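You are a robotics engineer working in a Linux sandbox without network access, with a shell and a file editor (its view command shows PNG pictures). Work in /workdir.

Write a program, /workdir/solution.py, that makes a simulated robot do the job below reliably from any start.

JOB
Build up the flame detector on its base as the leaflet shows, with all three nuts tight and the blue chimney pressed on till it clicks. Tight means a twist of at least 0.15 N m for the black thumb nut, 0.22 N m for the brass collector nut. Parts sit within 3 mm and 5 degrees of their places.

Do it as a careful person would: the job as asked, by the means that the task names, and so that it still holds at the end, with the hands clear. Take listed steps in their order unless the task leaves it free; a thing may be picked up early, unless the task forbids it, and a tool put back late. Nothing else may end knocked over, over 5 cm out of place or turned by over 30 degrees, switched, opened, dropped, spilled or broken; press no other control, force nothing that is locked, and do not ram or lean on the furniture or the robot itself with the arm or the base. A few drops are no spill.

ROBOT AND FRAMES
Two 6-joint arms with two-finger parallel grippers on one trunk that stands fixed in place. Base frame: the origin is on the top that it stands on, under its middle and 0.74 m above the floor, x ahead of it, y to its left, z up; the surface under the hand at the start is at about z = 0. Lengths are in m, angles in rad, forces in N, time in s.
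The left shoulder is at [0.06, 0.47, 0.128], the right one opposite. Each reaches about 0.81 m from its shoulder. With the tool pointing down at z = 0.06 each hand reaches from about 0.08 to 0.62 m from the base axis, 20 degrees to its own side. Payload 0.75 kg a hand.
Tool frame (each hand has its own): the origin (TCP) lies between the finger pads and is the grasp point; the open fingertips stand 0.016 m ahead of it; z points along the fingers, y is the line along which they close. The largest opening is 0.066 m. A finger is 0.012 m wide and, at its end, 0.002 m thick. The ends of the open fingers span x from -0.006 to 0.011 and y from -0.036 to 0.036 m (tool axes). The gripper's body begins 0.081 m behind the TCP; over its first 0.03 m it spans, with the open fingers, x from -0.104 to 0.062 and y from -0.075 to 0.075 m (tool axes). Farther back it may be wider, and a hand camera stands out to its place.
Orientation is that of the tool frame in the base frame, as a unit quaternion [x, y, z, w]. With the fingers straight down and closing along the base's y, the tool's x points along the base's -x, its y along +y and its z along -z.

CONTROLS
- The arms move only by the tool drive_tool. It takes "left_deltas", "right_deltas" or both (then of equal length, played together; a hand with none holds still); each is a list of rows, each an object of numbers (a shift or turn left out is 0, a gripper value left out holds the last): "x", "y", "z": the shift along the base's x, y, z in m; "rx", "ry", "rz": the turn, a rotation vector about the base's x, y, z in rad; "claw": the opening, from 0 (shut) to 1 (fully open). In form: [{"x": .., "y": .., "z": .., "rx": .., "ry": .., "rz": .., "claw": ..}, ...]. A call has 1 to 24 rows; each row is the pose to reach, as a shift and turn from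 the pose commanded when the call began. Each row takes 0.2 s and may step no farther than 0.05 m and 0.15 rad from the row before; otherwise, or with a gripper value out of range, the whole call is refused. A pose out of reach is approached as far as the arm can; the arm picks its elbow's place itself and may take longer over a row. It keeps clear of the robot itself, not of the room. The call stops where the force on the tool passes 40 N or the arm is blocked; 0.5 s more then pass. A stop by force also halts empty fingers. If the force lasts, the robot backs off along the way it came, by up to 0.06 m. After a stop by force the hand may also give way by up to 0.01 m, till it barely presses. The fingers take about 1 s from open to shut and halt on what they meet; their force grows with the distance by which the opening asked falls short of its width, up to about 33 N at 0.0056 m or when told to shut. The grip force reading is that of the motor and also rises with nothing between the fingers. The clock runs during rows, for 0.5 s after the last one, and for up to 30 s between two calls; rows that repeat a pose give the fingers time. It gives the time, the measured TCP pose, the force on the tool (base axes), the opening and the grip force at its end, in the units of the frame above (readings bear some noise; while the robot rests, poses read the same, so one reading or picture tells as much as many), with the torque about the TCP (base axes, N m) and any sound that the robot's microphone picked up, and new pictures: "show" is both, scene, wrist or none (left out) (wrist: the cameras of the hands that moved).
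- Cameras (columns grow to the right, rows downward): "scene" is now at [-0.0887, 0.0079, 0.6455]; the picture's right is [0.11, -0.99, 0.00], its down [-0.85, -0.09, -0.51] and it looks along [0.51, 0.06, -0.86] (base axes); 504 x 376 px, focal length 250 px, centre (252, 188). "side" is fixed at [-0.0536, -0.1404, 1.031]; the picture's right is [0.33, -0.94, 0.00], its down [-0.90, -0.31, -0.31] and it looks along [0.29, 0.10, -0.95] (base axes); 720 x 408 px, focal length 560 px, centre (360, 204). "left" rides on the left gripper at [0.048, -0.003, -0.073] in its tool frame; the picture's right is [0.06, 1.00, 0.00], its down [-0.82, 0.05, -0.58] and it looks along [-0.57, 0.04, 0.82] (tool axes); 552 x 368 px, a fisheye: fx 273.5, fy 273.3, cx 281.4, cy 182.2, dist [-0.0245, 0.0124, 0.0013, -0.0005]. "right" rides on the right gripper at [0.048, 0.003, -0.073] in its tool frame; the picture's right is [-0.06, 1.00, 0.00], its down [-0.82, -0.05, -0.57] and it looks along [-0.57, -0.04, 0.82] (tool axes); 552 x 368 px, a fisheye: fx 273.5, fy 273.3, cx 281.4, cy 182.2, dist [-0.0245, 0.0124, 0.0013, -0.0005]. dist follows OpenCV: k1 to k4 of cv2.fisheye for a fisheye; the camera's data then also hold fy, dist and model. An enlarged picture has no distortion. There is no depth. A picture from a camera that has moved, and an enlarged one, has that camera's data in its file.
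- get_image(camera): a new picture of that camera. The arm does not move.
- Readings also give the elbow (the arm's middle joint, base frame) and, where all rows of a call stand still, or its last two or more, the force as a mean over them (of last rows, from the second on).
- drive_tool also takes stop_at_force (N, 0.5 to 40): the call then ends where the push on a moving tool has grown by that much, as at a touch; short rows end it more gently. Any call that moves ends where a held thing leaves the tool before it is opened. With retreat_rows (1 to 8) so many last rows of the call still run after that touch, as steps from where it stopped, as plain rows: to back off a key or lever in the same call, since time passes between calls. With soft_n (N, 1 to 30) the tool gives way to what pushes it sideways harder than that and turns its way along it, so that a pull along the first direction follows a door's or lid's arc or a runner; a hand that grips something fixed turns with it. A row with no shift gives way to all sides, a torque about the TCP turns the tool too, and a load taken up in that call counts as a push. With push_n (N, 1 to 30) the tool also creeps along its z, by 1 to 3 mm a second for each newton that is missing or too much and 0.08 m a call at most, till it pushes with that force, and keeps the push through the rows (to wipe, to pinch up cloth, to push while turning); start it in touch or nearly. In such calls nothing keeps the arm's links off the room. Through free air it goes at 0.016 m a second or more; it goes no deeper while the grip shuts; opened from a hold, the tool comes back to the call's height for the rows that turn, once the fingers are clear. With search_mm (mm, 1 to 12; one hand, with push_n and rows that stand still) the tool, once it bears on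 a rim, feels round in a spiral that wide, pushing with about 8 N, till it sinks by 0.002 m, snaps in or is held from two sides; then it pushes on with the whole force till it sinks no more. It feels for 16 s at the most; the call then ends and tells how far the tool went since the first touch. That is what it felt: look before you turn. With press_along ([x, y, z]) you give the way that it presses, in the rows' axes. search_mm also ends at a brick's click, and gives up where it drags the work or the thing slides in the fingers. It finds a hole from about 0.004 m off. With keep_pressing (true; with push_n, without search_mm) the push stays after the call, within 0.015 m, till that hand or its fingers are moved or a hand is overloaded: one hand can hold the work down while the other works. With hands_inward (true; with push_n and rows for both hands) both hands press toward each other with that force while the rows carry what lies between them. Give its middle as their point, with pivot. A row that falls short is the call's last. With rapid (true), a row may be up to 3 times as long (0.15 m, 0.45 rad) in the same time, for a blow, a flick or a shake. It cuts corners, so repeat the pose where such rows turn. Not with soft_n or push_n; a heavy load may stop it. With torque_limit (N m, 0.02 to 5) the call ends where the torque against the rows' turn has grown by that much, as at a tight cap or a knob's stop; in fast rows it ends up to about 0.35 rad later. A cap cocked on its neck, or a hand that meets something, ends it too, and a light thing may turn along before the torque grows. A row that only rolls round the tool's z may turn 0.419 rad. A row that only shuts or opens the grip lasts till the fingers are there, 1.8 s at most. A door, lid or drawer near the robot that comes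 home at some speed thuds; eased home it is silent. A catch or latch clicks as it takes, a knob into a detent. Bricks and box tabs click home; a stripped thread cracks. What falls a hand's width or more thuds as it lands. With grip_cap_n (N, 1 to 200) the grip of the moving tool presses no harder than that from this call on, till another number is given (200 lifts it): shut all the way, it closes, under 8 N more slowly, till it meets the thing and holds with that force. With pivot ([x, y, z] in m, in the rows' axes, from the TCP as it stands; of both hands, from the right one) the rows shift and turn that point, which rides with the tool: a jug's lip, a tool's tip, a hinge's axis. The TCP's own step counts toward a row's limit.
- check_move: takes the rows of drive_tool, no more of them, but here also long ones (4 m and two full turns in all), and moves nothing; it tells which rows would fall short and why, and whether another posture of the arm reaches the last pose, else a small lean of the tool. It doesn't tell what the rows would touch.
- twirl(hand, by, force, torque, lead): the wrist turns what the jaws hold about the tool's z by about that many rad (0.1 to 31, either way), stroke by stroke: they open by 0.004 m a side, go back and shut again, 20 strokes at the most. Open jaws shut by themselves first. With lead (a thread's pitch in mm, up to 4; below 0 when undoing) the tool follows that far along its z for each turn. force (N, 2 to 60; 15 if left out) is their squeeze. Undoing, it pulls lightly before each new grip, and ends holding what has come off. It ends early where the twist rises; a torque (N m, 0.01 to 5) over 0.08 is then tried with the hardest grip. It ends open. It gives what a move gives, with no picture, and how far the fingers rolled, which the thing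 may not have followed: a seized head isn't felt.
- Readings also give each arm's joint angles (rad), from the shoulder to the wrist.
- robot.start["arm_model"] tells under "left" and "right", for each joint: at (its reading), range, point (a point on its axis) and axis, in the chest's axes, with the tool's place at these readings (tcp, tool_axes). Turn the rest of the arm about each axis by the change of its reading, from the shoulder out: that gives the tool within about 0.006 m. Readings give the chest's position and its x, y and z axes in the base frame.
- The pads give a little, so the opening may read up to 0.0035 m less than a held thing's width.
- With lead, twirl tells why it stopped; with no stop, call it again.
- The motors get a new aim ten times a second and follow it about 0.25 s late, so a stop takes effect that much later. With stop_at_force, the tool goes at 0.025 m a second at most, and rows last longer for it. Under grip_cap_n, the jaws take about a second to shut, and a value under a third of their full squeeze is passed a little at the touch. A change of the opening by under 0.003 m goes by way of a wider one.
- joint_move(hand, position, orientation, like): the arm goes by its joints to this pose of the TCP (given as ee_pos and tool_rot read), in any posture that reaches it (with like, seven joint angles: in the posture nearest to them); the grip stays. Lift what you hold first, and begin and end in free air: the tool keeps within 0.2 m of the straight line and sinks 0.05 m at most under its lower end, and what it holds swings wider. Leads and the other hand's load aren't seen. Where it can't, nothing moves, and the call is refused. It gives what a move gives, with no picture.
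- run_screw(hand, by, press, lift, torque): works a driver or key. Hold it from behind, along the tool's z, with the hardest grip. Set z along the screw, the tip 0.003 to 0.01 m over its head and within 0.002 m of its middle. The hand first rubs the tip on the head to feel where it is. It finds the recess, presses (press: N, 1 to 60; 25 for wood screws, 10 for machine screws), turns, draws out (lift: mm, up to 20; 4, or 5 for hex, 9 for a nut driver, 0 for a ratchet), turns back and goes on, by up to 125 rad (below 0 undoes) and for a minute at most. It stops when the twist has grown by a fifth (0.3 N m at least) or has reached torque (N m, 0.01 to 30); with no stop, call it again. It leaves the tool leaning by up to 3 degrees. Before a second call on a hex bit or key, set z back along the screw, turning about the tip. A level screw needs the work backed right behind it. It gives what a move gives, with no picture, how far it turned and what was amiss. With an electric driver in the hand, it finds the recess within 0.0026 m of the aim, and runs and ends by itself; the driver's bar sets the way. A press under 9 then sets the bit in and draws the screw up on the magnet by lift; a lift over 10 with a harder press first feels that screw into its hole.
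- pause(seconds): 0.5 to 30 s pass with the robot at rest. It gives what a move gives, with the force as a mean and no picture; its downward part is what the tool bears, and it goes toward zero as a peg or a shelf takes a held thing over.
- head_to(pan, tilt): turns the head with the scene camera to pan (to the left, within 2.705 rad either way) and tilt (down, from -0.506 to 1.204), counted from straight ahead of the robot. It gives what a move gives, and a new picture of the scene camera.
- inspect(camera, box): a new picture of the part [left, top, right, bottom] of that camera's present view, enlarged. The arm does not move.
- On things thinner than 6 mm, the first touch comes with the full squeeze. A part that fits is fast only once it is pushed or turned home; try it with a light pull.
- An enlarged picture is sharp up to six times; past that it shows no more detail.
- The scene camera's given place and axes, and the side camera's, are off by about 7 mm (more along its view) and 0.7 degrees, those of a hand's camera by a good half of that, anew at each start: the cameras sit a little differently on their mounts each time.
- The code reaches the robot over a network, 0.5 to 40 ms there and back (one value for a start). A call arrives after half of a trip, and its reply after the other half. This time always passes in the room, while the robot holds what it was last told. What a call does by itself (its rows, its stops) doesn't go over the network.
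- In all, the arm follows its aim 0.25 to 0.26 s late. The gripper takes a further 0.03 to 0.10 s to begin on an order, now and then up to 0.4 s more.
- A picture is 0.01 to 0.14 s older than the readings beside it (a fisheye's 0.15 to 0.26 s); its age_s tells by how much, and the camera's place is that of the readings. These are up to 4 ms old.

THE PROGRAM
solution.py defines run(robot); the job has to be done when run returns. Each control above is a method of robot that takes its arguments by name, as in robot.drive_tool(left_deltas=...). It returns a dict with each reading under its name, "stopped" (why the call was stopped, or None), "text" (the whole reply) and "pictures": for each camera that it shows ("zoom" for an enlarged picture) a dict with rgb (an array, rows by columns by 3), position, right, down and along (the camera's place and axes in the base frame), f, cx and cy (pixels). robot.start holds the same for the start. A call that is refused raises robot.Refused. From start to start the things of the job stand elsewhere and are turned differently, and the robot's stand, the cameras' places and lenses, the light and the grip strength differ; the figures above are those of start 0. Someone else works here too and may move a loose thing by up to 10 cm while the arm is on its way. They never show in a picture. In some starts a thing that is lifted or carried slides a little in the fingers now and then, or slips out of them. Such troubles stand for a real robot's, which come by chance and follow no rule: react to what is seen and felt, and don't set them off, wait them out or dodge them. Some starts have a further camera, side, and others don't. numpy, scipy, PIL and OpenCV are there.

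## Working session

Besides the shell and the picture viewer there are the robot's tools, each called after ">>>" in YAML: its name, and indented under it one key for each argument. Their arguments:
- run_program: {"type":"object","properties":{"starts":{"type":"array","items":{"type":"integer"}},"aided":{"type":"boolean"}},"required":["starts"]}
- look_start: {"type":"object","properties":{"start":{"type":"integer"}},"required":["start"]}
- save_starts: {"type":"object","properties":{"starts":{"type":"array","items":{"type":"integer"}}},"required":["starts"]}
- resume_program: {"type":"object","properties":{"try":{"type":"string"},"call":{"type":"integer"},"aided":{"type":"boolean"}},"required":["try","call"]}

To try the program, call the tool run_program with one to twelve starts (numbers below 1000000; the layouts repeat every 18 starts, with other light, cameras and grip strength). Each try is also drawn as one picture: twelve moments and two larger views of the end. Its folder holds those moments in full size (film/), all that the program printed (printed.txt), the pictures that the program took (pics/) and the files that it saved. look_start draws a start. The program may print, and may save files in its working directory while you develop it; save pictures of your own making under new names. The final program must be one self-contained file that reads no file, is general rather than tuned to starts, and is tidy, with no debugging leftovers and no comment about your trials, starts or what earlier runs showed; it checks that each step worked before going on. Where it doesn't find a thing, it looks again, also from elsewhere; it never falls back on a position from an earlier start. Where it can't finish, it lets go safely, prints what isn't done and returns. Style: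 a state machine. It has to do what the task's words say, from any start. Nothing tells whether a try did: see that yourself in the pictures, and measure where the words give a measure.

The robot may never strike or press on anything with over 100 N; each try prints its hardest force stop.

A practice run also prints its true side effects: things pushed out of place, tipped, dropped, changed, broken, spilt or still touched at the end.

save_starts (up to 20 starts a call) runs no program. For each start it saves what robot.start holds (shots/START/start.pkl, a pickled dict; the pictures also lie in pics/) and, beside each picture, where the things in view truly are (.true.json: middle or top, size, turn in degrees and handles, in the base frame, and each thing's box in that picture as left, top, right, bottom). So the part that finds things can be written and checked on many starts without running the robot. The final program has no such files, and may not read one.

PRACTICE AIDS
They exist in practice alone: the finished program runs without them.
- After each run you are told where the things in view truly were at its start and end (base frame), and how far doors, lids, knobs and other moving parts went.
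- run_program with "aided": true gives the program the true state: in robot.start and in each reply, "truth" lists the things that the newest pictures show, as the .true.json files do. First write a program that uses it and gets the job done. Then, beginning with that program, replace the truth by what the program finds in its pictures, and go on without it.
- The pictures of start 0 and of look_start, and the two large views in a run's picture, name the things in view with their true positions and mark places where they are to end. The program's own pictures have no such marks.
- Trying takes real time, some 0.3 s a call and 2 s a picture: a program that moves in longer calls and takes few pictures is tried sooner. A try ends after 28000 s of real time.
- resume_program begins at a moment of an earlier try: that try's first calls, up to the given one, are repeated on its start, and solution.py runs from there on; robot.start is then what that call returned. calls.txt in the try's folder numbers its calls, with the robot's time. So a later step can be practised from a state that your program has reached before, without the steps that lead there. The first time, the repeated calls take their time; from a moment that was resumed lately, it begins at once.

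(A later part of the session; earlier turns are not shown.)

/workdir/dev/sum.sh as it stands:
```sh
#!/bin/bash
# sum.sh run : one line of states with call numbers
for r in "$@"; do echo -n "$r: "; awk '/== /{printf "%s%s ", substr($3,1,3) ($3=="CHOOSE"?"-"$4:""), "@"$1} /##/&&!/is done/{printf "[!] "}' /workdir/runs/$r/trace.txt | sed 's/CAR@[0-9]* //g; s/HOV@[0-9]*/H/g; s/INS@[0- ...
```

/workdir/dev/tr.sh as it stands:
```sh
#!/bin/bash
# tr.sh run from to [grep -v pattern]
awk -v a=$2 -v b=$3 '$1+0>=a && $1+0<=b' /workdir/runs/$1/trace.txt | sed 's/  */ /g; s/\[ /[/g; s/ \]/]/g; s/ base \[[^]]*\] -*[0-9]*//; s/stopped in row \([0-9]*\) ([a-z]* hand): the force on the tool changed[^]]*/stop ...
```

>>> run_program:
  starts: [24,25,26,27,31,32,33,34,35]
  aided: true

```text
start 24: the program ran to its end; ended at 1267 s after 593 calls; force stops 0; side effects: none; picture: runs/016_start24/film.png
truly, at the start (base frame, m): flame jet middle [0.367, 0.123, 0.02], turned -130.0 degrees; red gasket middle [0.221, 0.304, 0.019], turned -94.0 degrees; detector housing middle [0.348, 0.264, 0.034], turned -121.0 degrees; white insulator middle [0.173, -0.204, 0.012], turned -92.0 degrees; collector tube middle [0.069, -0.288, 0.033], turned -148.0 degrees; white insulator middle [0.366, -0.157, 0.006], turned 155.0 degrees; black thumb nut middle [0.336, -0.097, 0.007], turned 178.0 degrees; black thumb nut middle [0.273, -0.229, 0.017], turned 141.0 degrees; brass collector nut middle [0.328, -0.369, 0.022], turned 15.0 degrees; blue chimney middle [0.24, -0.389, 0.011], turned -2.0 degrees; detector base middle [0.255, 0.01, 0.03], turned -90.0 degrees; collector board middle [0.26, -0.24, 0.016], turned -90.0 degrees; teal t-shirt middle [0.558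, 0.191, 0.054]; detector leaflet middle [0.554, -0.199, 0.133], turned -100.0 degrees; housing board middle [0.254, 0.264, 0.013], turned -94.0 degrees; white laundry tub middle [0.56, 0.18, 0.038], turned -90.0 degrees
truly, at the end (base frame, m): flame jet middle [0.256, 0.006, 0.052], turned -93.0 degrees; red gasket middle [0.256, 0.006, 0.045], turned -93.0 degrees; detector housing middle [0.254, 0.005, 0.072], turned -94.0 degrees; white insulator middle [0.255, 0.005, 0.114], turned -135.0 degrees; collector tube middle [0.255, 0.005, 0.1], turned -142.0 degrees; white insulator middle [0.256, 0.005, 0.1], turned -154.0 degrees; black thumb nut middle [0.267, 0.053, 0.059], turned 71.0 degrees; black thumb nut middle [0.26, -0.043, 0.059], turned 60.0 degrees; brass collector nut middle [0.256, 0.005, 0.107], turned 159.0 degrees; blue chimney middle [0.256, 0.005, 0.139], turned -165.0 degrees; housing board middle [0.254, 0.264, 0.013], turned -94.0 degrees; collector board middle [0.26, -0.24, 0.016], turned -90.0 degrees; detector leaflet middle [0.554, -0.199, 0.133], turned -100.0 degrees; teal t-shirt middle [0.558, 0.191, 0.054]
The flame detector is built up.
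calls 594 wall 2425 cpu 287

start 25: the program ran to its end; ended at 1260 s after 590 calls; force stops 0; side effects: none; picture: runs/016_start25/film.png
truly, at the start (base frame, m): flame jet middle [0.145, 0.227, 0.02], turned 10.0 degrees; red gasket middle [0.234, 0.357, 0.019], turned -97.0 degrees; detector housing middle [0.338, 0.227, 0.036], turned 158.0 degrees; white insulator middle [0.386, -0.127, 0.006], turned -172.0 degrees; collector tube middle [0.163, -0.133, 0.012], turned -68.0 degrees; white insulator middle [0.348, -0.241, 0.011], turned 80.0 degrees; black thumb nut middle [0.367, -0.199, 0.007], turned -179.0 degrees; black thumb nut middle [0.306, -0.081, 0.017], turned 155.0 degrees; brass collector nut middle [0.182, -0.278, 0.027], turned -101.0 degrees; blue chimney middle [0.349, 0.03, 0.014], turned 64.0 degrees; detector base middle [0.255, 0.06, 0.03], turned -90.0 degrees; collector board middle [0.26, -0.19, 0.016], turned -90.0 degrees; detector leaflet middle [0.555, -0.16, 0.133], turned -101.0 degrees; housing board middle [0.265, 0.315, 0.013], turned -97.0 degrees; teal t-shirt middle [0.558, 0.241, 0.054]; white laundry tub middle [0.56, 0.23, 0.038], turned -90.0 degrees
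truly, at the end (base frame, m): flame jet middle [0.255, 0.06, 0.052], turned 28.0 degrees; red gasket middle [0.256, 0.06, 0.045], turned -91.0 degrees; detector housing middle [0.253, 0.061, 0.072], turned -91.0 degrees; white insulator middle [0.256, 0.06, 0.1], turned 33.0 degrees; collector tube middle [0.256, 0.06, 0.1], turned -73.0 degrees; white insulator middle [0.256, 0.06, 0.114], turned -145.0 degrees; black thumb nut middle [0.261, 0.012, 0.059], turned -128.0 degrees; black thumb nut middle [0.264, 0.107, 0.059], turned 150.0 degrees; brass collector nut middle [0.255, 0.061, 0.107], turned -76.0 degrees; blue chimney middle [0.255, 0.06, 0.139], turned 33.0 degrees; housing board middle [0.265, 0.315, 0.013], turned -97.0 degrees; collector board middle [0.26, -0.19, 0.016], turned -90.0 degrees; teal t-shirt middle [0.558, 0.241, 0.054]; white laundry tub middle [0.56, 0.23, 0.038], turned -90.0 degrees; detector base middle [0.255, 0.06, 0.03], turned -92.0 degrees; detector leaflet middle [0.555, -0.16, 0.133], turned -101.0 degrees
The flame detector is built up.
calls 591 wall 2347 cpu 270

start 26: the program ran to its end; ended at 1472 s after 702 calls; force stops 0; side effects: none; picture: runs/016_start26/film.png
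truly, at the start (base frame, m): flame jet middle [0.155, 0.271, 0.02], turned 76.0 degrees; red gasket middle [0.224, 0.348, 0.019], turned -90.0 degrees; detector housing middle [0.149, 0.158, 0.026], turned 90.0 degrees; white insulator middle [0.058, -0.164, 0.006], turned 101.0 degrees; collector tube middle [0.184, -0.38, 0.033], turned -36.0 degrees; white insulator middle [0.136, -0.255, 0.006], turned -126.0 degrees; black thumb nut middle [0.392, 0.017, 0.007], turned 14.0 degrees; black thumb nut middle [0.209, -0.069, 0.007], turned 170.0 degrees; brass collector nut middle [0.375, -0.084, 0.019], turned 96.0 degrees; blue chimney middle [0.198, -0.322, 0.014], turned -13.0 degrees; detector base middle [0.255, 0.06, 0.03], turned -90.0 degrees; housing board middle [0.26, 0.31, 0.013], turned -90.0 degrees; collector board middle [0.26, -0.19, 0.016], turned -90.0 degrees; detector leaflet middle [0.532, -0.131, 0.133], turned -86.0 degrees; teal t-shirt middle [0.558, 0.241, 0.054]; white laundry tub middle [0.56, 0.23, 0.038], turned -90.0 degrees
truly, at the end (base frame, m): flame jet middle [0.254, 0.062, 0.052], turned 114.0 degrees; red gasket middle [0.253, 0.063, 0.045], turned -90.0 degrees; detector housing middle [0.251, 0.063, 0.072], turned -90.0 degrees; white insulator middle [0.252, 0.063, 0.114], turned 129.0 degrees; collector tube middle [0.252, 0.063, 0.1], turned -74.0 degrees; white insulator middle [0.253, 0.063, 0.1], turned -61.0 degrees; black thumb nut middle [0.261, 0.014, 0.059], turned 111.0 degrees; black thumb nut middle [0.262, 0.11, 0.059], turned 160.0 degrees; brass collector nut middle [0.253, 0.063, 0.107], turned 25.0 degrees; blue chimney middle [0.253, 0.063, 0.139], turned 137.0 degrees; housing board middle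 [0.26, 0.31, 0.013], turned -90.0 degrees; collector board middle [0.26, -0.19, 0.016], turned -90.0 degrees; teal t-shirt middle [0.558, 0.241, 0.054]; white laundry tub middle [0.56, 0.23, 0.038], turned -90.0 degrees; detector base middle [0.253, 0.062, 0.03], turned -90.0 degrees; detector leaflet middle [0.532, -0.131, 0.133], turned -86.0 degrees
Step 7: the collector tube is not to be seen in the fingers.
Step 7: the collector tube is not to be seen in the fingers.
The flame detector is built up.
calls 703 wall 2770 cpu 331

start 27: the program ran to its end; ended at 1309 s after 625 calls; force stops 0; side effects: none; picture: runs/016_start27/film.png
truly, at the start (base frame, m): flame jet middle [0.193, 0.207, 0.03], turned 47.0 degrees; red gasket middle [0.174, 0.298, 0.019], turned -90.0 degrees; detector housing middle [0.287, 0.331, 0.036], turned 103.0 degrees; white insulator middle [0.298, -0.257, 0.011], turned 161.0 degrees; collector tube middle [0.313, 0.004, 0.033], turned 103.0 degrees; white insulator middle [0.034, -0.227, 0.006], turned 157.0 degrees; black thumb nut middle [0.312, 0.104, 0.007], turned 170.0 degrees; black thumb nut middle [0.081, -0.051, 0.007], turned 105.0 degrees; brass collector nut middle [0.288, -0.309, 0.027], turned -168.0 degrees; blue chimney middle [0.328, -0.092, 0.014], turned 145.0 degrees; detector base middle [0.205, 0.01, 0.03], turned -90.0 degrees; detector leaflet middle [0.512, -0.18, 0.133], turned -90.0 degrees; housing board middle [0.21, 0.26, 0.013], turned -90.0 degrees; teal t-shirt middle [0.508, 0.191, 0.054]; white laundry tub middle [0.51, 0.18, 0.038], turned -90.0 degrees; collector board middle [0.21, -0.24, 0.016], turned -90.0 degrees
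truly, at the end (base frame, m): flame jet middle [0.205, 0.01, 0.052], turned 71.0 degrees; red gasket middle [0.205, 0.011, 0.045], turned -90.0 degrees; detector housing middle [0.202, 0.011, 0.072], turned -90.0 degrees; white insulator middle [0.203, 0.011, 0.114], turned -28.0 degrees; collector tube middle [0.204, 0.011, 0.1], turned 44.0 degrees; white insulator middle [0.204, 0.011, 0.1], turned 178.0 degrees; black thumb nut middle [0.213, 0.058, 0.059], turned -156.0 degrees; black thumb nut middle [0.213, -0.038, 0.059], turned 59.0 degrees; brass collector nut middle [0.204, 0.011, 0.107], turned -103.0 degrees; blue chimney middle [0.204, 0.011, 0.138], turned 130.0 degrees; housing board middle [0.21, 0.26, 0.013], turned -90.0 degrees; collector board middle [0.21, -0.24, 0.016], turned -90.0 degrees; detector leaflet middle [0.512, -0.18, 0.133], turned -90.0 degrees; teal t-shirt middle [0.508, 0.191, 0.054]; white laundry tub middle [0.51, 0.18, 0.038], turned -90.0 degrees
The flame detector is built up.
calls 626 wall 2532 cpu 252

start 31: the program ran to its end; ended at 1640 s after 737 calls; force stops 0; side effects: none; picture: runs/016_start31/film.png
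truly, at the start (base frame, m): flame jet middle [0.244, 0.289, 0.03], turned -74.0 degrees; red gasket middle [0.237, 0.367, 0.019], turned -91.0 degrees; detector housing middle [0.341, 0.334, 0.036], turned 177.0 degrees; white insulator middle [0.129, -0.328, 0.006], turned 98.0 degrees; collector tube middle [0.205, -0.398, 0.033], turned -126.0 degrees; white insulator middle [0.307, -0.343, 0.006], turned -111.0 degrees; black thumb nut middle [0.358, 0.069, 0.007], turned 138.0 degrees; black thumb nut middle [0.304, -0.063, 0.011], turned -2.0 degrees; brass collector nut middle [0.356, -0.211, 0.022], turned -7.0 degrees; blue chimney middle [0.374, -0.118, 0.014], turned -23.0 degrees; detector base middle [0.255, 0.06, 0.03], turned -90.0 degrees; collector board middle [0.26, -0.19, 0.016], turned -90.0 degrees; detector leaflet middle [0.541, -0.171, 0.133], turned -95.0 degrees; housing board middle [0.272, 0.328, 0.013], turned -91.0 degrees; teal t-shirt middle [0.558, 0.241, 0.054]; white laundry tub middle [0.56, 0.23, 0.038], turned -90.0 degrees
truly, at the end (base frame, m): flame jet middle [0.254, 0.061, 0.052], turned -136.0 degrees; red gasket middle [0.255, 0.062, 0.045], turned -91.0 degrees; detector housing middle [0.252, 0.062, 0.072], turned -91.0 degrees; white insulator middle [0.254, 0.061, 0.114], turned -67.0 degrees; collector tube middle [0.254, 0.061, 0.1], turned 93.0 degrees; white insulator middle [0.254, 0.061, 0.1], turned -60.0 degrees; black thumb nut middle [0.262, 0.013, 0.059], turned 40.0 degrees; black thumb nut middle [0.263, 0.109, 0.059], turned -77.0 degrees; brass collector nut middle [0.254, 0.062, 0.107], turned 22.0 degrees; blue chimney middle [0.254, 0.061, 0.138], turned -43.0 degrees; housing board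 middle [0.272, 0.328, 0.013], turned -91.0 degrees; collector board middle [0.26, -0.19, 0.016], turned -90.0 degrees; teal t-shirt middle [0.558, 0.241, 0.054]; detector leaflet middle [0.541, -0.171, 0.133], turned -95.0 degrees; white laundry tub middle [0.56, 0.23, 0.038], turned -90.0 degrees; detector base middle [0.254, 0.061, 0.03], turned -90.0 degrees
Step 3: the part slipped out of the fingers.
Step 5: the fingers met something on their way to the black thumb nut.
Step 7: the right hand does not get to its place.
The flame detector is built up.
calls 738 wall 2985 cpu 409

start 32: the program ran to its end; ended at 1173 s after 550 calls; force stops 0; side effects: none; picture: runs/016_start32/film.png
truly, at the start (base frame, m): flame jet middle [0.176, 0.256, 0.02], turned -46.0 degrees; red gasket middle [0.224, 0.348, 0.019], turned -90.0 degrees; detector housing middle [0.334, 0.217, 0.036], turned 175.0 degrees; white insulator middle [0.366, -0.078, 0.006], turned 118.0 degrees; collector tube middle [0.087, -0.151, 0.033], turned 117.0 degrees; white insulator middle [0.149, -0.059, 0.006], turned -162.0 degrees; black thumb nut middle [0.366, 0.122, 0.007], turned 91.0 degrees; black thumb nut middle [0.185, 0.135, 0.007], turned 96.0 degrees; brass collector nut middle [0.147, -0.223, 0.017], turned 156.0 degrees; blue chimney middle [0.229, -0.043, 0.011], turned -4.0 degrees; collector board middle [0.26, -0.19, 0.016], turned -90.0 degrees; detector leaflet middle [0.539, -0.176, 0.133], turned -80.0 degrees; detector base middle [0.255, 0.06, 0.03], turned -90.0 degrees; housing board middle [0.26, 0.31, 0.013], turned -90.0 degrees; teal t-shirt middle [0.558, 0.241, 0.054]; white laundry tub middle [0.56, 0.23, 0.038], turned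 -90.0 degrees
truly, at the end (base frame, m): flame jet middle [0.255, 0.061, 0.052], turned -97.0 degrees; red gasket middle [0.254, 0.061, 0.045], turned -90.0 degrees; detector housing middle [0.253, 0.061, 0.072], turned -90.0 degrees; white insulator middle [0.255, 0.062, 0.114], turned 165.0 degrees; collector tube middle [0.255, 0.061, 0.1], turned 117.0 degrees; white insulator middle [0.255, 0.061, 0.1], turned -122.0 degrees; black thumb nut middle [0.262, 0.109, 0.059], turned 82.0 degrees; black thumb nut middle [0.263, 0.013, 0.059], turned -157.0 degrees; brass collector nut middle [0.255, 0.061, 0.107], turned 155.0 degrees; blue chimney middle [0.255, 0.061, 0.138], turned -61.0 degrees; housing board middle [0.26, 0.31, 0.013], turned -90.0 degrees; collector board middle [0.26, -0.19, 0.016], turned -90.0 degrees; teal t-shirt middle [0.558, 0.241, 0.054]; detector leaflet middle [0.539, -0.176, 0.133], turned -80.0 degrees; white laundry tub middle [0.56, 0.23, 0.038], turned -90.0 degrees; detector base middle [0.255, 0.061, 0.03], turned -90.0 degrees
The flame detector is built up.
calls 551 wall 2316 cpu 266

start 33: the program ran to its end; ended at 1249 s after 596 calls; force stops 0; side effects: none; picture: runs/016_start33/film.png
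truly, at the start (base frame, m): flame jet middle [0.165, -0.104, 0.02], turned -15.0 degrees; red gasket middle [0.219, 0.244, 0.019], turned -91.0 degrees; detector housing middle [0.326, 0.163, 0.036], turned -61.0 degrees; white insulator middle [0.201, -0.155, 0.006], turned 120.0 degrees; collector tube middle [0.134, -0.031, 0.033], turned -129.0 degrees; white insulator middle [0.303, -0.267, 0.016], turned 158.0 degrees; black thumb nut middle [0.274, -0.216, 0.017], turned -111.0 degrees; black thumb nut middle [0.337, -0.026, 0.007], turned -26.0 degrees; brass collector nut middle [0.148, -0.323, 0.018], turned 97.0 degrees; blue chimney middle [0.233, -0.347, 0.024], turned -101.0 degrees; detector leaflet middle [0.543, -0.264, 0.133], turned -105.0 degrees; collector board middle [0.26, -0.29, 0.016], turned -90.0 degrees; detector base middle [0.255, -0.04, 0.03], turned -90.0 degrees; housing board middle [0.254, 0.206, 0.013], turned -91.0 degrees; teal t-shirt middle [0.558, 0.141, 0.054]; white laundry tub middle [0.56, 0.13, 0.038], turned -90.0 degrees
truly, at the end (base frame, m): red gasket middle [0.254, -0.042, 0.045], turned -92.0 degrees; detector housing middle [0.252, -0.043, 0.072], turned -91.0 degrees; white insulator middle [0.253, -0.043, 0.114], turned 72.0 degrees; collector tube middle [0.254, -0.043, 0.1], turned -176.0 degrees; white insulator middle [0.254, -0.043, 0.1], turned 179.0 degrees; black thumb nut middle [0.261, -0.091, 0.059], turned -123.0 degrees; black thumb nut middle [0.263, 0.005, 0.059], turned 99.0 degrees; brass collector nut middle [0.255, -0.043, 0.107], turned -153.0 degrees; blue chimney middle [0.254, -0.043, 0.139], turned -73.0 degrees; collector board middle [0.26, -0.29, 0.016], turned -90.0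 degrees; housing board middle [0.254, 0.206, 0.013], turned -91.0 degrees; detector leaflet middle [0.543, -0.264, 0.133], turned -105.0 degrees
Step 4: the black thumb nut is not where it was seen.
The flame detector is built up.
calls 597 wall 2340 cpu 283

start 34: the program ran to its end; ended at 1221 s after 584 calls; force stops 0; side effects: none; picture: runs/016_start34/film.png
truly, at the start (base frame, m): flame jet middle [0.216, 0.437, 0.02], turned 151.0 degrees; red gasket middle [0.224, 0.348, 0.019], turned -90.0 degrees; detector housing middle [0.144, 0.223, 0.032], turned -14.0 degrees; white insulator middle [0.135, -0.364, 0.006], turned -52.0 degrees; collector tube middle [0.135, 0.151, 0.033], turned -58.0 degrees; white insulator middle [0.305, -0.281, 0.016], turned 136.0 degrees; black thumb nut middle [0.313, -0.176, 0.017], turned -70.0 degrees; black thumb nut middle [0.364, -0.293, 0.007], turned 122.0 degrees; brass collector nut middle [0.141, -0.039, 0.017], turned 61.0 degrees; blue chimney middle [0.156, -0.233, 0.014], turned -70.0 degrees; housing board middle [0.26, 0.31, 0.013], turned -90.0 degrees; collector board middle [0.26, -0.19, 0.016], turned -90.0 degrees; detector leaflet middle [0.527, -0.132, 0.133], turned -82.0 degrees; teal t-shirt middle [0.558, 0.241, 0.054]
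truly, at the end (base frame, m): flame jet middle [0.255, 0.06, 0.052], turned 65.0 degrees; red gasket middle [0.255, 0.061, 0.045], turned -90.0 degrees; detector housing middle [0.253, 0.061, 0.072], turned -90.0 degrees; white insulator middle [0.254, 0.06, 0.114], turned 156.0 degrees; collector tube middle [0.254, 0.06, 0.1], turned -58.0 degrees; white insulator middle [0.254, 0.061, 0.1], turned -14.0 degrees; black thumb nut middle [0.263, 0.108, 0.059], turned 80.0 degrees; black thumb nut middle [0.263, 0.012, 0.059], turned 132.0 degrees; brass collector nut middle [0.255, 0.061, 0.107], turned -13.0 degrees; blue chimney middle [0.254, 0.061, 0.138], turned -28.0 degrees; housing board middle [0.26, 0.31, 0.013], turned -90.0 degrees; collector board middle [0.26, -0.19, 0.016], turned -90.0 degrees; teal t-shirt middle [0.558, 0.241, 0.054]; white laundry tub middle [0.56, 0.23, 0.038], turned -90.0 degrees; detector base middle [0.255, 0.06, 0.03], turned -90.0 degrees; detector leaflet middle [0.527, -0.132, 0.133], turned -82.0 degrees
The flame detector is built up.
calls 585 wall 2368 cpu 248

start 35: the program ran to its end; ended at 1224 s after 601 calls; force stops 0; side effects: none; picture: runs/016_start35/film.png
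truly, at the start (base frame, m): flame jet middle [0.148, 0.333, 0.02], turned -17.0 degrees; red gasket middle [0.224, 0.348, 0.019], turned -90.0 degrees; detector housing middle [0.142, 0.19, 0.032], turned -120.0 degrees; white insulator middle [0.169, -0.186, 0.006], turned 71.0 degrees; collector tube middle [0.348, 0.152, 0.033], turned 40.0 degrees; white insulator middle [0.227, -0.132, 0.016], turned -6.0 degrees; black thumb nut middle [0.169, 0.038, 0.007], turned 46.0 degrees; black thumb nut middle [0.348, 0.035, 0.007], turned -32.0 degrees; brass collector nut middle [0.363, -0.133, 0.022], turned 94.0 degrees; blue chimney middle [0.167, -0.012, 0.014], turned 28.0 degrees; housing board middle [0.26, 0.31, 0.013], turned -90.0 degrees; collector board middle [0.264, -0.204, 0.016], turned -88.0 degrees; detector leaflet middle [0.557, -0.152, 0.133], turned -94.0 degrees; detector base middle [0.255, 0.06, 0.03], turned -90.0 degrees; teal t-shirt middle [0.558, 0.241, 0.054]; white laundry tub middle [0.56, 0.23, 0.038], turned -90.0 degrees
truly, at the end (base frame, m): flame jet middle [0.254, 0.062, 0.052], turned -30.0 degrees; red gasket middle [0.255, 0.061, 0.045], turned -90.0 degrees; detector housing middle [0.253, 0.061, 0.072], turned -90.0 degrees; white insulator middle [0.255, 0.061, 0.114], turned 129.0 degrees; collector tube middle [0.255, 0.061, 0.1], turned 9.0 degrees; white insulator middle [0.255, 0.061, 0.1], turned 160.0 degrees; black thumb nut middle [0.262, 0.109, 0.059], turned 131.0 degrees; black thumb nut middle [0.262, 0.013, 0.059], turned -124.0 degrees; brass collector nut middle [0.255, 0.061, 0.107], turned 127.0 degrees; blue chimney middle [0.255, 0.061, 0.138], turned 28.0 degrees; housing board middle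 [0.26, 0.31, 0.013], turned -90.0 degrees; collector board middle [0.264, -0.204, 0.016], turned -88.0 degrees; teal t-shirt middle [0.558, 0.241, 0.054]; white laundry tub middle [0.56, 0.23, 0.038], turned -90.0 degrees; detector base middle [0.254, 0.061, 0.03], turned -90.0 degrees; detector leaflet middle [0.557, -0.152, 0.133], turned -94.0 degrees
Step 3: the detector housing is not where it was seen.
The flame detector is built up.
calls 602 wall 2430 cpu 255
```

```bash
cd /workdir; cp -r src dev/src_016; dev/sum.sh 016_start26 016_start31 016_start33 016_start35; cat dev/tt.py | head -20; python3 dev/tt.py 016_start{24,25,26,27,31,32,33,34,35} 2>&1 | cut -c1-200 | head -60
```

```text
016_start26: SUR@0 CAL@11 | 0@32 P H I C | 1@69 P H I C | 2@97 P H I C | 3@127 P H I C SCR@164 C | 4@222 P H I C SCR@262 C | 5@342 P H I C | 6@381 P H I [!] REC@407 SUR@408 H [!] REC@428 SUR@429 H I H I H SET@487 | 6@494 P H I C | 7@533 P H I C | 8@568 P H I C SCR@604 C | 9@659 P H I PRE@690 C FIN@699 [!] [!] 
016_start31: SUR@0 CAL@12 | 0@33 P H I C | 1@76 P H I C | 2@110 P H [!] REC@122 SUR@124 | 2@137 P H I C | 3@172 P H I C SCR@211 C | 4@272 P [!] REC@284 SUR@286 | 4@298 P H SET@315 | 4@321 P H I C SCR@364 C | 5@422 P H I C | 6@461 P H I [!] REC@487 SUR@488 H I H I C | 7@542 P H I C | 8@580 P H I C SCR@620 C | 9@668 P H I PRE@699 C PRE@708 C FIN@734 [!] [!] 
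016_start33: SUR@0 CAL@11 | 0@32 P H I C | 1@65 P H I C | 2@97 P H I C | 3@124 [!] REC@129 SUR@131 | 3@143 P H I C SCR@180 C | 4@245 P H I C SCR@285 C | 5@358 P H I C | 6@393 P H I C | 7@433 P H I C | 8@470 P H I C SCR@507 C | 9@555 P H I PRE@585 C FIN@593 [!] [!] 
016_start35: SUR@0 CAL@15 | 0@36 P H I C | 1@73 P H I C | 2@99 [!] REC@103 SUR@105 | 2@120 P H I C | 3@147 P H I C SCR@182 C | 4@244 P H I C SCR@281 C | 5@362 P H I C | 6@400 P H I C | 7@440 P H I C | 8@477 P H I C SCR@512 C | 9@561 P H I PRE@590 C FIN@598 [!] [!] 
"""tt.py run... : the strokes round each tightening"""
import sys,re
for run in sys.argv[1:]:
    L=[l for l in open(f'/workdir/runs/{run}/trace.txt')]; out=[]
    for l in L:
        m=re.search(r'^(\d+)\s+roll \[(.*?)\] M (\S+) w (\S+) tcp \[(.*?)\] F .*? g (\d+).*?(?:TRUE \[(.*?)\] yaw (-?\d+))?(?: tilt.*)?$',l.strip())
        if m:
            p=list(map(float,m[5].split())); t=list(map(float,m[7].split())) if m[7] else [0,0,0]
            out.append(('r',int(m[1]),m[2],float(m[3]),float(m[4]),p[0]-t[0],p[1]-t[1],int(m[6]),int(m[8] or 0)))
        elif 'tighten' in l or 'between' in l or '== SCREW' in l: out.append(('t',l.strip()[:70]))
    for k,o in enumerate(out):
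        if o[0]!='t' or 'SCREW' in o[1]: continue
        a=k-1
        while a>=0 and out[a][0]=='r' and out[a][2].count('(')==1: a-=1
        s=' '.join('%s%.2f/%d/(%.0f,%.0f)'%('S' if r[2].count('(')==2 else '',r[3],r[8],r[5],r[6]) for r in out[max(a-2,0):k] if r[0]=='r')
        print(run[4:],o[1][:45],'g',out[k-1][7] if out[k-1][0]=='r' else '',s)
start24 251   tighten rolled 0.53 fast True idle 0.02 g 33 S0.02/232/(-3,-2) S0.11/170/(-3,-3) S-0.03/170/(-3,-2) 0.14/166/(-3,-2) 0.17/164/(-3,-2) 0.15/164/(-3,-2) 0.13/163/(-3,-2) 0.13/163/(-3,-2) 0
start24 344   tighten rolled 0.13 fast True idle 0.04 g 33 S0.11/175/(2,4) S0.09/169/(4,6) S-0.02/169/(-2,1) 0.26/166/(-2,1) 0.27/165/(-2,1)
start24 535   tighten rolled 0.40 fast False idle 0.0 g 33 0.04/152/(4,0) 0.05/102/(5,-3) S0.01/134/(-2,-0) 0.05/129/(-2,-0) 0.07/123/(-2,0) 0.08/117/(-1,1) 0.06/111/(-1,1)
start24 542   tighten rolled 0.10 fast True idle 0.04 g 33 S0.06/-68/(1,1) 0.16/255/(3,-1) S0.03/255/(-2,1) 0.46/253/(-1,1)
start25 239   tighten rolled 0.43 fast True idle 0.02 g 33 S0.05/25/(-2,-1) 0.10/-14/(-2,-1) S-0.03/-14/(-3,-1) 0.11/-19/(-3,-1) 0.13/-22/(-3,-1) 0.16/-25/(-3,-1) 0.18/-27/(-3,-1) 0.20/-29/(-3,-1) 0.2
start25 339   tighten rolled 0.25 fast True idle 0.00 g 34 S0.05/-52/(-1,2) S0.16/249/(-0,3) S-0.02/249/(-3,2) 0.22/247/(-3,2) 0.18/246/(-3,2) 0.18/245/(-3,2) 0.17/244/(-3,2) 0.18/243/(-3,3) 0.23/242/
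start25 543   tighten rolled 0.28 fast True idle 0.02 g 29 -0.02/17/(-0,4) 0.09/16/(6,6) S-0.02/16/(1,-0) 0.16/16/(1,-0) 0.12/16/(0,-0) 0.45/16/(1,-0)
start26 215   tighten rolled 0.28 fast True idle 0.02 g 28 S0.06/264/(1,1) S0.14/207/(2,2) S-0.03/207/(-1,0) 0.19/207/(-1,0) 0.18/206/(-1,1) 0.22/205/(-1,1) 0.19/204/(-1,1) 0.23/203/(-1,1) 0.25/202/(-
start26 335   tighten rolled 0.22 fast True idle 0.04 g 29 0.02/-65/(-2,1) S0.17/259/(-2,2) S-0.01/259/(-2,2) 0.22/256/(-2,2) 0.24/254/(-2,2) 0.25/253/(-2,2) 0.23/251/(-2,2) 0.29/250/(-2,2)
start26 652   tighten rolled 0.44 fast True idle 0.01 g 29 0.03/176/(-1,-1) S0.17/127/(2,-2) S-0.02/127/(2,-0) 0.21/123/(2,-0) 0.27/120/(2,-0) 0.32/118/(1,-0) 0.33/117/(1,-0) 0.33/117/(1,-0) 0.31/116/
start27 257   tighten rolled 1.09 fast True idle 0.03 g 25 S0.05/201/(1,3) S0.13/159/(1,4) S-0.01/159/(-1,1) 0.14/159/(-2,1) 0.12/158/(-2,1) 0.06/158/(-2,2) 0.14/158/(-2,2) 0.14/158/(-2,2) 0.14/157/(-
start27 358   tighten rolled 0.52 fast True idle 0.03 g 25 S0.06/-21/(0,1) S0.14/-64/(3,3) S-0.02/-64/(-1,2) 0.05/-64/(-1,2) 0.09/-64/(-1,3) 0.13/-64/(-1,2) 0.13/-64/(-0,2) 0.16/-64/(-0,2) 0.22/-65/(-
start27 575   tighten rolled 0.59 fast True idle 0.01 g 25 0.02/34/(1,-1) S0.12/-1/(1,-1) S0.03/-1/(2,-0) 0.17/-5/(2,-0) 0.25/-9/(2,-0) 0.29/-11/(2,-0) 0.28/-12/(2,-1) 0.28/-12/(2,-1) 0.25/-12/(2,-1) 
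start31 265   tighten rolled 0.45 fast True idle 0.02 g 32 S0.07/213/(0,1) S0.13/144/(0,2) S-0.01/144/(-2,0) 0.12/142/(-2,1) 0.14/140/(-2,1) 0.17/138/(-2,1) 0.19/137/(-1,1) 0.18/136/(-1,1) 0.20/135/(-
start31 415   tighten rolled 0.10 fast True idle 0.02 g 33 S0.09/19/(2,5) S0.06/16/(4,7) S-0.00/16/(-2,3) 0.26/13/(-2,3)
start31 661   tighten rolled 0.13 fast True idle 0.02 g 33 S0.02/123/(-1,1) 0.21/116/(-1,1) S-0.01/116/(1,-0) 0.33/113/(1,-0) 0.41/112/(1,-0)
start32 208   tighten rolled 0.25 fast True idle 0.02 g 33 S0.09/-42/(1,2) S0.18/-64/(2,5) S-0.04/-64/(-2,1) 0.19/-64/(-1,0) 0.17/-65/(-1,0) 0.21/-65/(-2,1) 0.20/-66/(-1,1) 0.23/-66/(-2,1) 0.26/-67/(-
start32 303   tighten rolled 0.44 fast True idle 0.02 g 33 S0.03/208/(0,1) S0.01/180/(4,5) S-0.05/180/(-1,2) 0.08/180/(-1,2) 0.14/180/(-1,2) 0.19/179/(-1,2) 0.14/178/(-1,2) 0.24/177/(-1,2) 0.19/176/(-
start32 500   tighten rolled 0.41 fast True idle 0.01 g 29 0.03/-64/(0,-0) S0.22/250/(0,0) S0.01/250/(1,-0) 0.22/249/(1,0) 0.13/249/(1,0) 0.10/249/(0,0) 0.30/247/(1,-0) 0.30/246/(1,-0) 0.37/245/(1,-0)
start33 238   tighten rolled 0.60 fast True idle 0.02 g 21 S0.06/51/(-2,-1) S0.12/-16/(-2,-1) S-0.00/-16/(-2,-1) 0.13/-20/(-2,-1) 0.12/-21/(-2,-1) 0.10/-21/(-2,-1) 0.13/-21/(-2,-1) 0.13/-22/(-2,-1) 0.
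start33 351   tighten rolled 0.95 fast True idle 0.02 g 21 S0.04/-86/(-0,-0) S0.11/206/(-2,-1) S0.01/206/(1,-1) 0.11/205/(1,-1) 0.08/205/(0,-1) 0.13/204/(0,-1) 0.16/203/(0,-1) 0.15/201/(0,-1) 0.14/200
start33 548   tighten rolled 0.23 fast True idle 0.00 g 21 0.01/-22/(2,-0) S0.22/-60/(0,-2) S-0.01/-60/(1,-0) 0.05/-60/(0,0) 0.31/-60/(-1,-0) 0.39/-62/(-1,-0)
start34 214   tighten rolled 0.33 fast True idle 0.01 g 21 S0.03/247/(0,2) S0.33/223/(2,8) S-0.03/223/(-3,2) 0.20/223/(-3,2) 0.14/223/(-3,3) 0.16/223/(-3,3) 0.15/223/(-3,4) 0.21/222/(-3,4) 0.21/222/(-
start34 321   tighten rolled 0.83 fast False idle 0.0 g 21 S0.02/226/(1,2) S0.06/181/(4,5) S-0.03/181/(-1,2) 0.11/181/(-1,2) 0.06/181/(-0,2) 0.12/180/(-0,2) 0.18/180/(-0,2) 0.16/179/(-0,2) 0.22/179/(-
start34 338   tighten rolled 0.93 fast True idle 0.02 g 21 S0.07/173/(7,7) S-0.03/173/(-1,2) 0.02/173/(-1,3) 0.11/173/(-0,3) 0.11/173/(-0,2) 0.07/173/(-0,3) 0.14/173/(-0,3) 0.15/173/(-0,3) 0.15/173/(0
start34 536   tighten rolled 0.21 fast True idle 0.01 g 20 0.04/117/(-0,-0) S0.25/80/(-2,0) S-0.01/80/(-0,-0) 0.16/80/(-0,-0) 0.32/79/(0,-0) 0.35/77/(0,-0)
start35 237   tighten rolled 0.39 fast True idle 0.02 g 25 S0.08/-17/(0,1) S0.34/-32/(1,5) S-0.01/-32/(-2,1) 0.16/-32/(-2,1) 0.17/-33/(-2,1) 0.21/-33/(-2,1) 0.18/-33/(-2,1) 0.23/-33/(-2,1) 0.24/-34/(-
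start35 355   tighten rolled 0.25 fast True idle 0.03 g 25 S0.10/235/(-1,2) 0.11/226/(2,4) S0.00/226/(-2,2) 0.22/225/(-2,2) 0.18/225/(-2,2) 0.25/223/(-2,2) 0.25/223/(-2,2) 0.19/222/(-2,2) 0.27/221/(-2
start35 554   tighten rolled 0.40 fast True idle 0.03 g 25 0.03/267/(-1,1) S0.27/222/(-1,0) S-0.02/222/(0,1) 0.18/222/(0,1) 0.11/221/(0,1) 0.24/221/(0,1) 0.32/219/(0,1) 0.35/218/(0,1) 0.39/217/(0,1)
```

View /workdir/runs/016_start33/film.png

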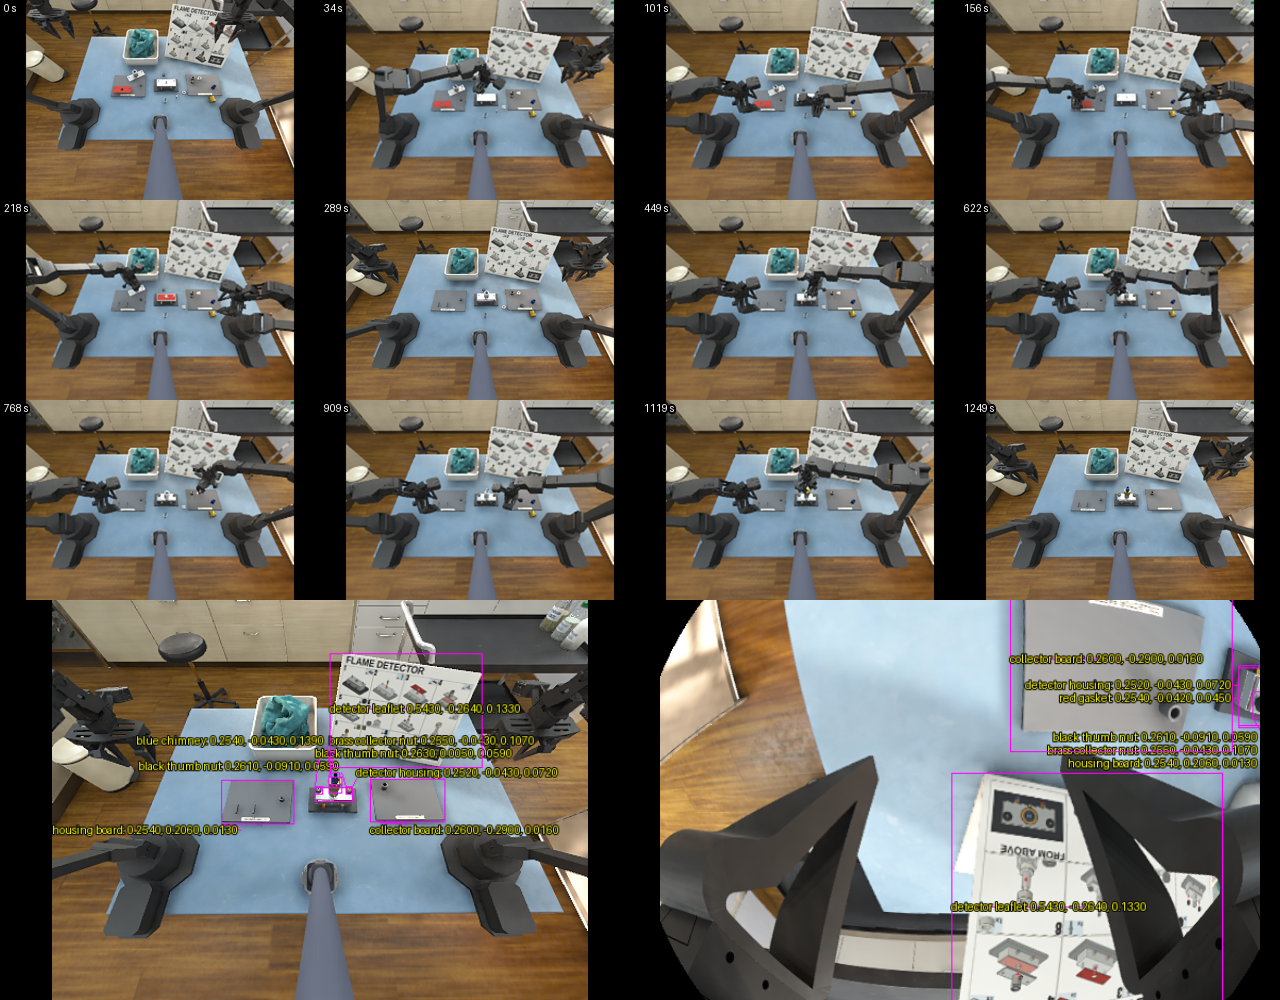

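```bash
cd /workdir && python3 dev/tt.py 016_start{24,27,33,34,35,25} | sed 's/\/([-0-9,]*)//g; s/  */ /g; s/tighten rolled//; s/idle [0-9.-]*//; s/ 0\./ ./g'
```

```text
start24 251  .53 fast True  g 33 S0.02/232 S0.11/170 S-0.03/170 .14/166 .17/164 .15/164 .13/163 .13/163 .16/162 .19/161 .21/159 .20/158 .22/156 .25/155 .24/154
start24 344  .13 fast True  g 33 S0.11/175 S0.09/169 S-0.02/169 .26/166 .27/165
start24 535  .40 fast False  g 33 .04/152 .05/102 S0.01/134 .05/129 .07/123 .08/117 .06/111
start24 542  .10 fast True  g 33 S0.06/-68 .16/255 S0.03/255 .46/253
start27 257  1.09 fast True  g 25 S0.05/201 S0.13/159 S-0.01/159 .14/159 .12/158 .06/158 .14/158 .14/158 .14/157 .17/157 .16/156 .19/155 .19/155 .20/154 .19/153 .23/153 .18/152 .15/152 .16/152 .24/151 .15/151 .17/151 .18/150 .19/150 .22/150 .20/150 .14/150 .29/149
start27 358  .52 fast True  g 25 S0.06/-21 S0.14/-64 S-0.02/-64 .05/-64 .09/-64 .13/-64 .13/-64 .16/-64 .22/-65 .22/-65 .24/-65 .24/-66 .25/-66
start27 575  .59 fast True  g 25 .02/34 S0.12/-1 S0.03/-1 .17/-5 .25/-9 .29/-11 .28/-12 .28/-12 .25/-12 .21/-12 .16/-12 .12/-12 .34/-13
start33 238  .60 fast True  g 21 S0.06/51 S0.12/-16 S-0.00/-16 .13/-20 .12/-21 .10/-21 .13/-21 .13/-22 .17/-24 .17/-25 .18/-26 .19/-27 .21/-29 .22/-30 .22/-31 .23/-32
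start33 351  .95 fast True  g 21 S0.04/-86 S0.11/206 S0.01/206 .11/205 .08/205 .13/204 .16/203 .15/201 .14/200 .13/198 .19/197 .21/196 .17/195 .20/195 .16/194 .19/194 .18/193 .18/193 .14/193 .13/192 .18/192 .16/192 .20/191 .19/191 .25/190
start33 548  .23 fast True  g 21 .01/-22 S0.22/-60 S-0.01/-60 .05/-60 .31/-60 .39/-62
start34 214  .33 fast True  g 21 S0.03/247 S0.33/223 S-0.03/223 .20/223 .14/223 .16/223 .15/223 .21/222 .21/222 .20/222 .28/222
start34 321  .83 fast False  g 21 S0.02/226 S0.06/181 S-0.03/181 .11/181 .06/181 .12/180 .18/180 .16/179 .22/179 .13/179 .15/178 .08/178 .20/177 .09/177 .17/177 .16/177 .18/176 .10/176 .22/175
start34 338  .93 fast True  g 21 S0.07/173 S-0.03/173 .02/173 .11/173 .11/173 .07/173 .14/173 .15/173 .15/173 .19/172 .04/172 .12/172 .11/172 .17/172 .16/172 .01/171 .26/170
start34 536  .21 fast True  g 20 .04/117 S0.25/80 S-0.01/80 .16/80 .32/79 .35/77
start35 237  .39 fast True  g 25 S0.08/-17 S0.34/-32 S-0.01/-32 .16/-32 .17/-33 .21/-33 .18/-33 .23/-33 .24/-34 .25/-34 .22/-34 .23/-35 .12/-35
start35 355  .25 fast True  g 25 S0.10/235 .11/226 S0.00/226 .22/225 .18/225 .25/223 .25/223 .19/222 .27/221
start35 554  .40 fast True  g 25 .03/267 S0.27/222 S-0.02/222 .18/222 .11/221 .24/221 .32/219 .35/218 .39/217
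start25 239  .43 fast True  g 33 S0.05/25 .10/-14 S-0.03/-14 .11/-19 .13/-22 .16/-25 .18/-27 .20/-29 .22/-30 .23/-32 .24/-33 .24/-35 .23/-36
start25 339  .25 fast True  g 34 S0.05/-52 S0.16/249 S-0.02/249 .22/247 .18/246 .18/245 .17/244 .18/243 .23/242
start25 543  .28 fast True  g 29 -0.02/17 .09/16 S-0.02/16 .16/16 .12/16 .45/16
```

```bash
cd /workdir && W=170 dev/tr.sh 016_start26 381 532 'settle|parts|rise'
```

```text
381 placed [0.5, 0.63, (0.49, 0.6)] p [-0.5 0.3 90.1] tilt 0.4 yaw 0.1 TRUE [0 1 90] yaw 140 tilt 0
381 ## Step 6 is done: the white insulator is in its place.
381 == CHOOSE 6 right t 783.4
381 plan 0.7 right lean 12 tool [-0.19, -0.05, -0.98] open 27 cpu 0.4
384 exam collector tube True 0.38 mid [178.3 -379.7 23.9] tilt 3 moved [-1.8 2.2 -8.4] err [-5.7 0.3 -9.1] tilt 0
384 == PICK 6 right t 798.4
384 plan 0.7 right lean 12 tool [-0.2, -0.0, -0.98] open 27 cpu 0.4
387 exam collector tube True 0.57 mid [176.4 -381.1 32.7] tilt 1 moved [-0.3 -0.2 0.6] err [-7.6 -1.1 -0.3] tilt 0
390 push [0 0 -25.3] went [-1 0.5 -25.6] F [0.7 -0.5 1.2] w 26.9 TRUE [-70 -441 -3.8] yaw 54 tilt 0
392 == CARRY 6 right t 820.3
393 in hand 0.67 held [1.5 -0.1 7] axis [12.1 0.3] change [-0.1 -0.4 -0.7] [0.3 -0.1 0.1] w 10.6
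393 == HOVER 6 right t 820.3
399 obs [0.56, 0.58, (0.48, 0.58)] p [15.8 -1.1 94.8] tilt 2.0 yaw -75.9 change [-0.7 0.4 3.6] [-0.4 0.2 -0.1] TRUE [15 1 94.2] yaw -20 tilt 2
399 == INSERT 6 right t 827.0
407 ## Step 7: the collector tube is not to be seen in the fingers.
407 == RECOVER 6 right t 840.2
408 == SURVEY 6 right t 847.8
420 == CARRY 6 right t 860.5
421 in hand 0.29 held [0.7 -0.1 10.6] axis [11.9 0] change [0 0 0] [0 0 0] w 10.7
421 == HOVER 6 right t 860.5
428 ## Step 7: the collector tube is not to be seen in the fingers.
428 == RECOVER 6 right t 893.1
429 == SURVEY 6 right t 900.2
441 == CARRY 6 right t 916.1
442 in hand 0.48 held [1.8 -0.2 10.6] axis [21.2 0.8] change [-7.3 -0.9 -2.6] [0.7 -9.7 0.4] w 10.7
442 == HOVER 6 right t 916.1
449 obs [0.53, 0.56, (0.42, 0.38)] p [10.7 -1.4 98.4] tilt 1.4 yaw -46.4 change [-0.4 -0.6 -0.3] [0.5 -0.2 0.3] TRUE [13 -1 97.2] yaw 10 tilt 7
449 == INSERT 6 right t 945.8
456 obs [0.55, 0.64, (0.49, 0.39)] p [-0.7 1 106.7] tilt 0.5 yaw -46.4 change [0.1 -0.1 0.1] [0 0.1 0] TRUE [2 1 106.2] yaw 9 tilt 6
459 push [-0.1 -0.9 -43.2] went [-1 -1.2 -1.7] F [-2.7 -6.5 -2.2] w 10.6 ['stop11] TRUE [2 0 104.2] yaw 9 tilt 6
460 push [-0.1 -0.9 -41.6] went [-2.5 0.4 -0.5] F [-2.4 -5.5 -2.3] w 10.6 ['stop5] TRUE [0 0 104.2] yaw 9 tilt 8
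464 obs [0.55, 0.59, (0.48, 0.34)] p [-3 3 105.5] tilt 3.4 yaw -46.0 change [0.5 1.8 0.3] [-1.3 0 -0.9] TRUE [0 0 104.2] yaw 9 tilt 8
465 == HOVER 6 right t 977.0
470 obs [0.55, 0.6, (0.49, 0.34)] p [1.4 -3.9 111.9] tilt 1.1 yaw -45.5 change [0.3 -0.8 0.2] [0.6 0.3 0.4] TRUE [5 -6 111.2] yaw 10 tilt 8
470 == INSERT 6 right t 979.1
475 obs [0.55, 0.62, (0.49, 0.35)] p [-0.7 1.8 105.9] tilt 1.8 yaw -45.0 change [-0.1 1.3 -0.1] [-1 -0.1 -0.7] TRUE [2 -1 105.2] yaw 10 tilt 9
482 push [-0.3 -0.9 -41.7] went [-1 -2 -1.1] F [-3.7 -7.7 -3.5] w 10.6 ['stop12] TRUE [3 -3 103.2] yaw 10 tilt 8
486 obs [0.57, 0.63, (0.53, 0.4)] p [1.8 1.3 104.1] tilt 2.8 yaw -44.7 change [-1 2 -0.4] [-1.5 -1.1 -1] TRUE [3 -3 103.2] yaw 10 tilt 8
487 == HOVER 6 right t 1012.2
487 == SET_DOWN 6 right t 1012.2
490 push [0 0 -29.5] went [-1.6 -0.2 -21.9] F [-0.2 -1.6 -0.1] w 10.6 ['stop20] TRUE [-139 -298 -3.8] yaw 144 tilt 8
491 push [0 0 -7.5] went [0 0.3 -0.3] F [-0.5 1.9 2.4] w 10.6 ['stop6] TRUE [-139 -297 -3.8] yaw 144 tilt 8
494 == CHOOSE 6 right t 1034.6
494 plan 0.5 right lean 12 tool [-0.17, 0.16, -0.97] open 27 cpu 0.4
496 exam collector tube False 0.12 mid [98.6 -255.6 26.5] tilt 163 moved [-8.8 -14.1 -8.8] err [-11.4 1.4 16.5] tilt 82
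498 exam collector tube True 0.60 mid [103.1 -258.3 9.1] tilt 85 moved [-4.4 -16.8 -26.3] err [-6.9 -1.3 -0.9] tilt 82
498 == PICK 6 right t 1047.1
498 plan 8.1 right lean 75 tool [0.04, 0.17, -0.99] open 27 cpu 0.4
501 exam collector tube True 0.61 mid [104.1 -258.6 8.6] tilt 82 moved [1 -0.3 -0.5] err [-5.9 -1.6 -1.4] tilt 82
503 push [0 0 -21.4] went [-0.4 0.4 -21.2] F [0 0.3 2] w 27.0 TRUE [-144 -318 -26.8] yaw 95 tilt 82
505 == CARRY 6 right t 1066.4
506 in hand 0.65 held [2.1 -0.1 6.9] axis [55.5 0.1] change [-0.6 -0.2 -1.9] [0 -0.7 0.1] w 10.3
506 == HOVER 6 right t 1066.4
512 obs [0.58, 0.59, (0.55, 0.61)] p [1 -2.3 116.1] tilt 0.3 yaw -121.2 change [0 0 0.1] [0 0.1 0] TRUE [1 -1 115.2] yaw 18 tilt 1
512 == INSERT 6 right t 1075.5
517 obs [0.57, 0.58, (0.54, 0.6)] p [0.9 -0.7 103.1] tilt 0.6 yaw -121.3 change [0 0 -0.8] [0 -0.4 0] TRUE [1 1 102.2] yaw 18 tilt 1
522 push [0.1 -0.4 -42.7] went [-0.1 0.8 -41.3] F [0.9 0.6 0.9] w 10.2 TRUE [-1 2 64.2] yaw 18 tilt 0
526 obs [0.53, 0.5, (0.48, 0.61)] p [-1.1 1.9 64.6] tilt 1.4 yaw -120.8 change [0.1 0 1] [0 0.9 0] TRUE [-1 2 64.2] yaw 18 tilt 0
529 == CHECK 6 right t 1111.4
```

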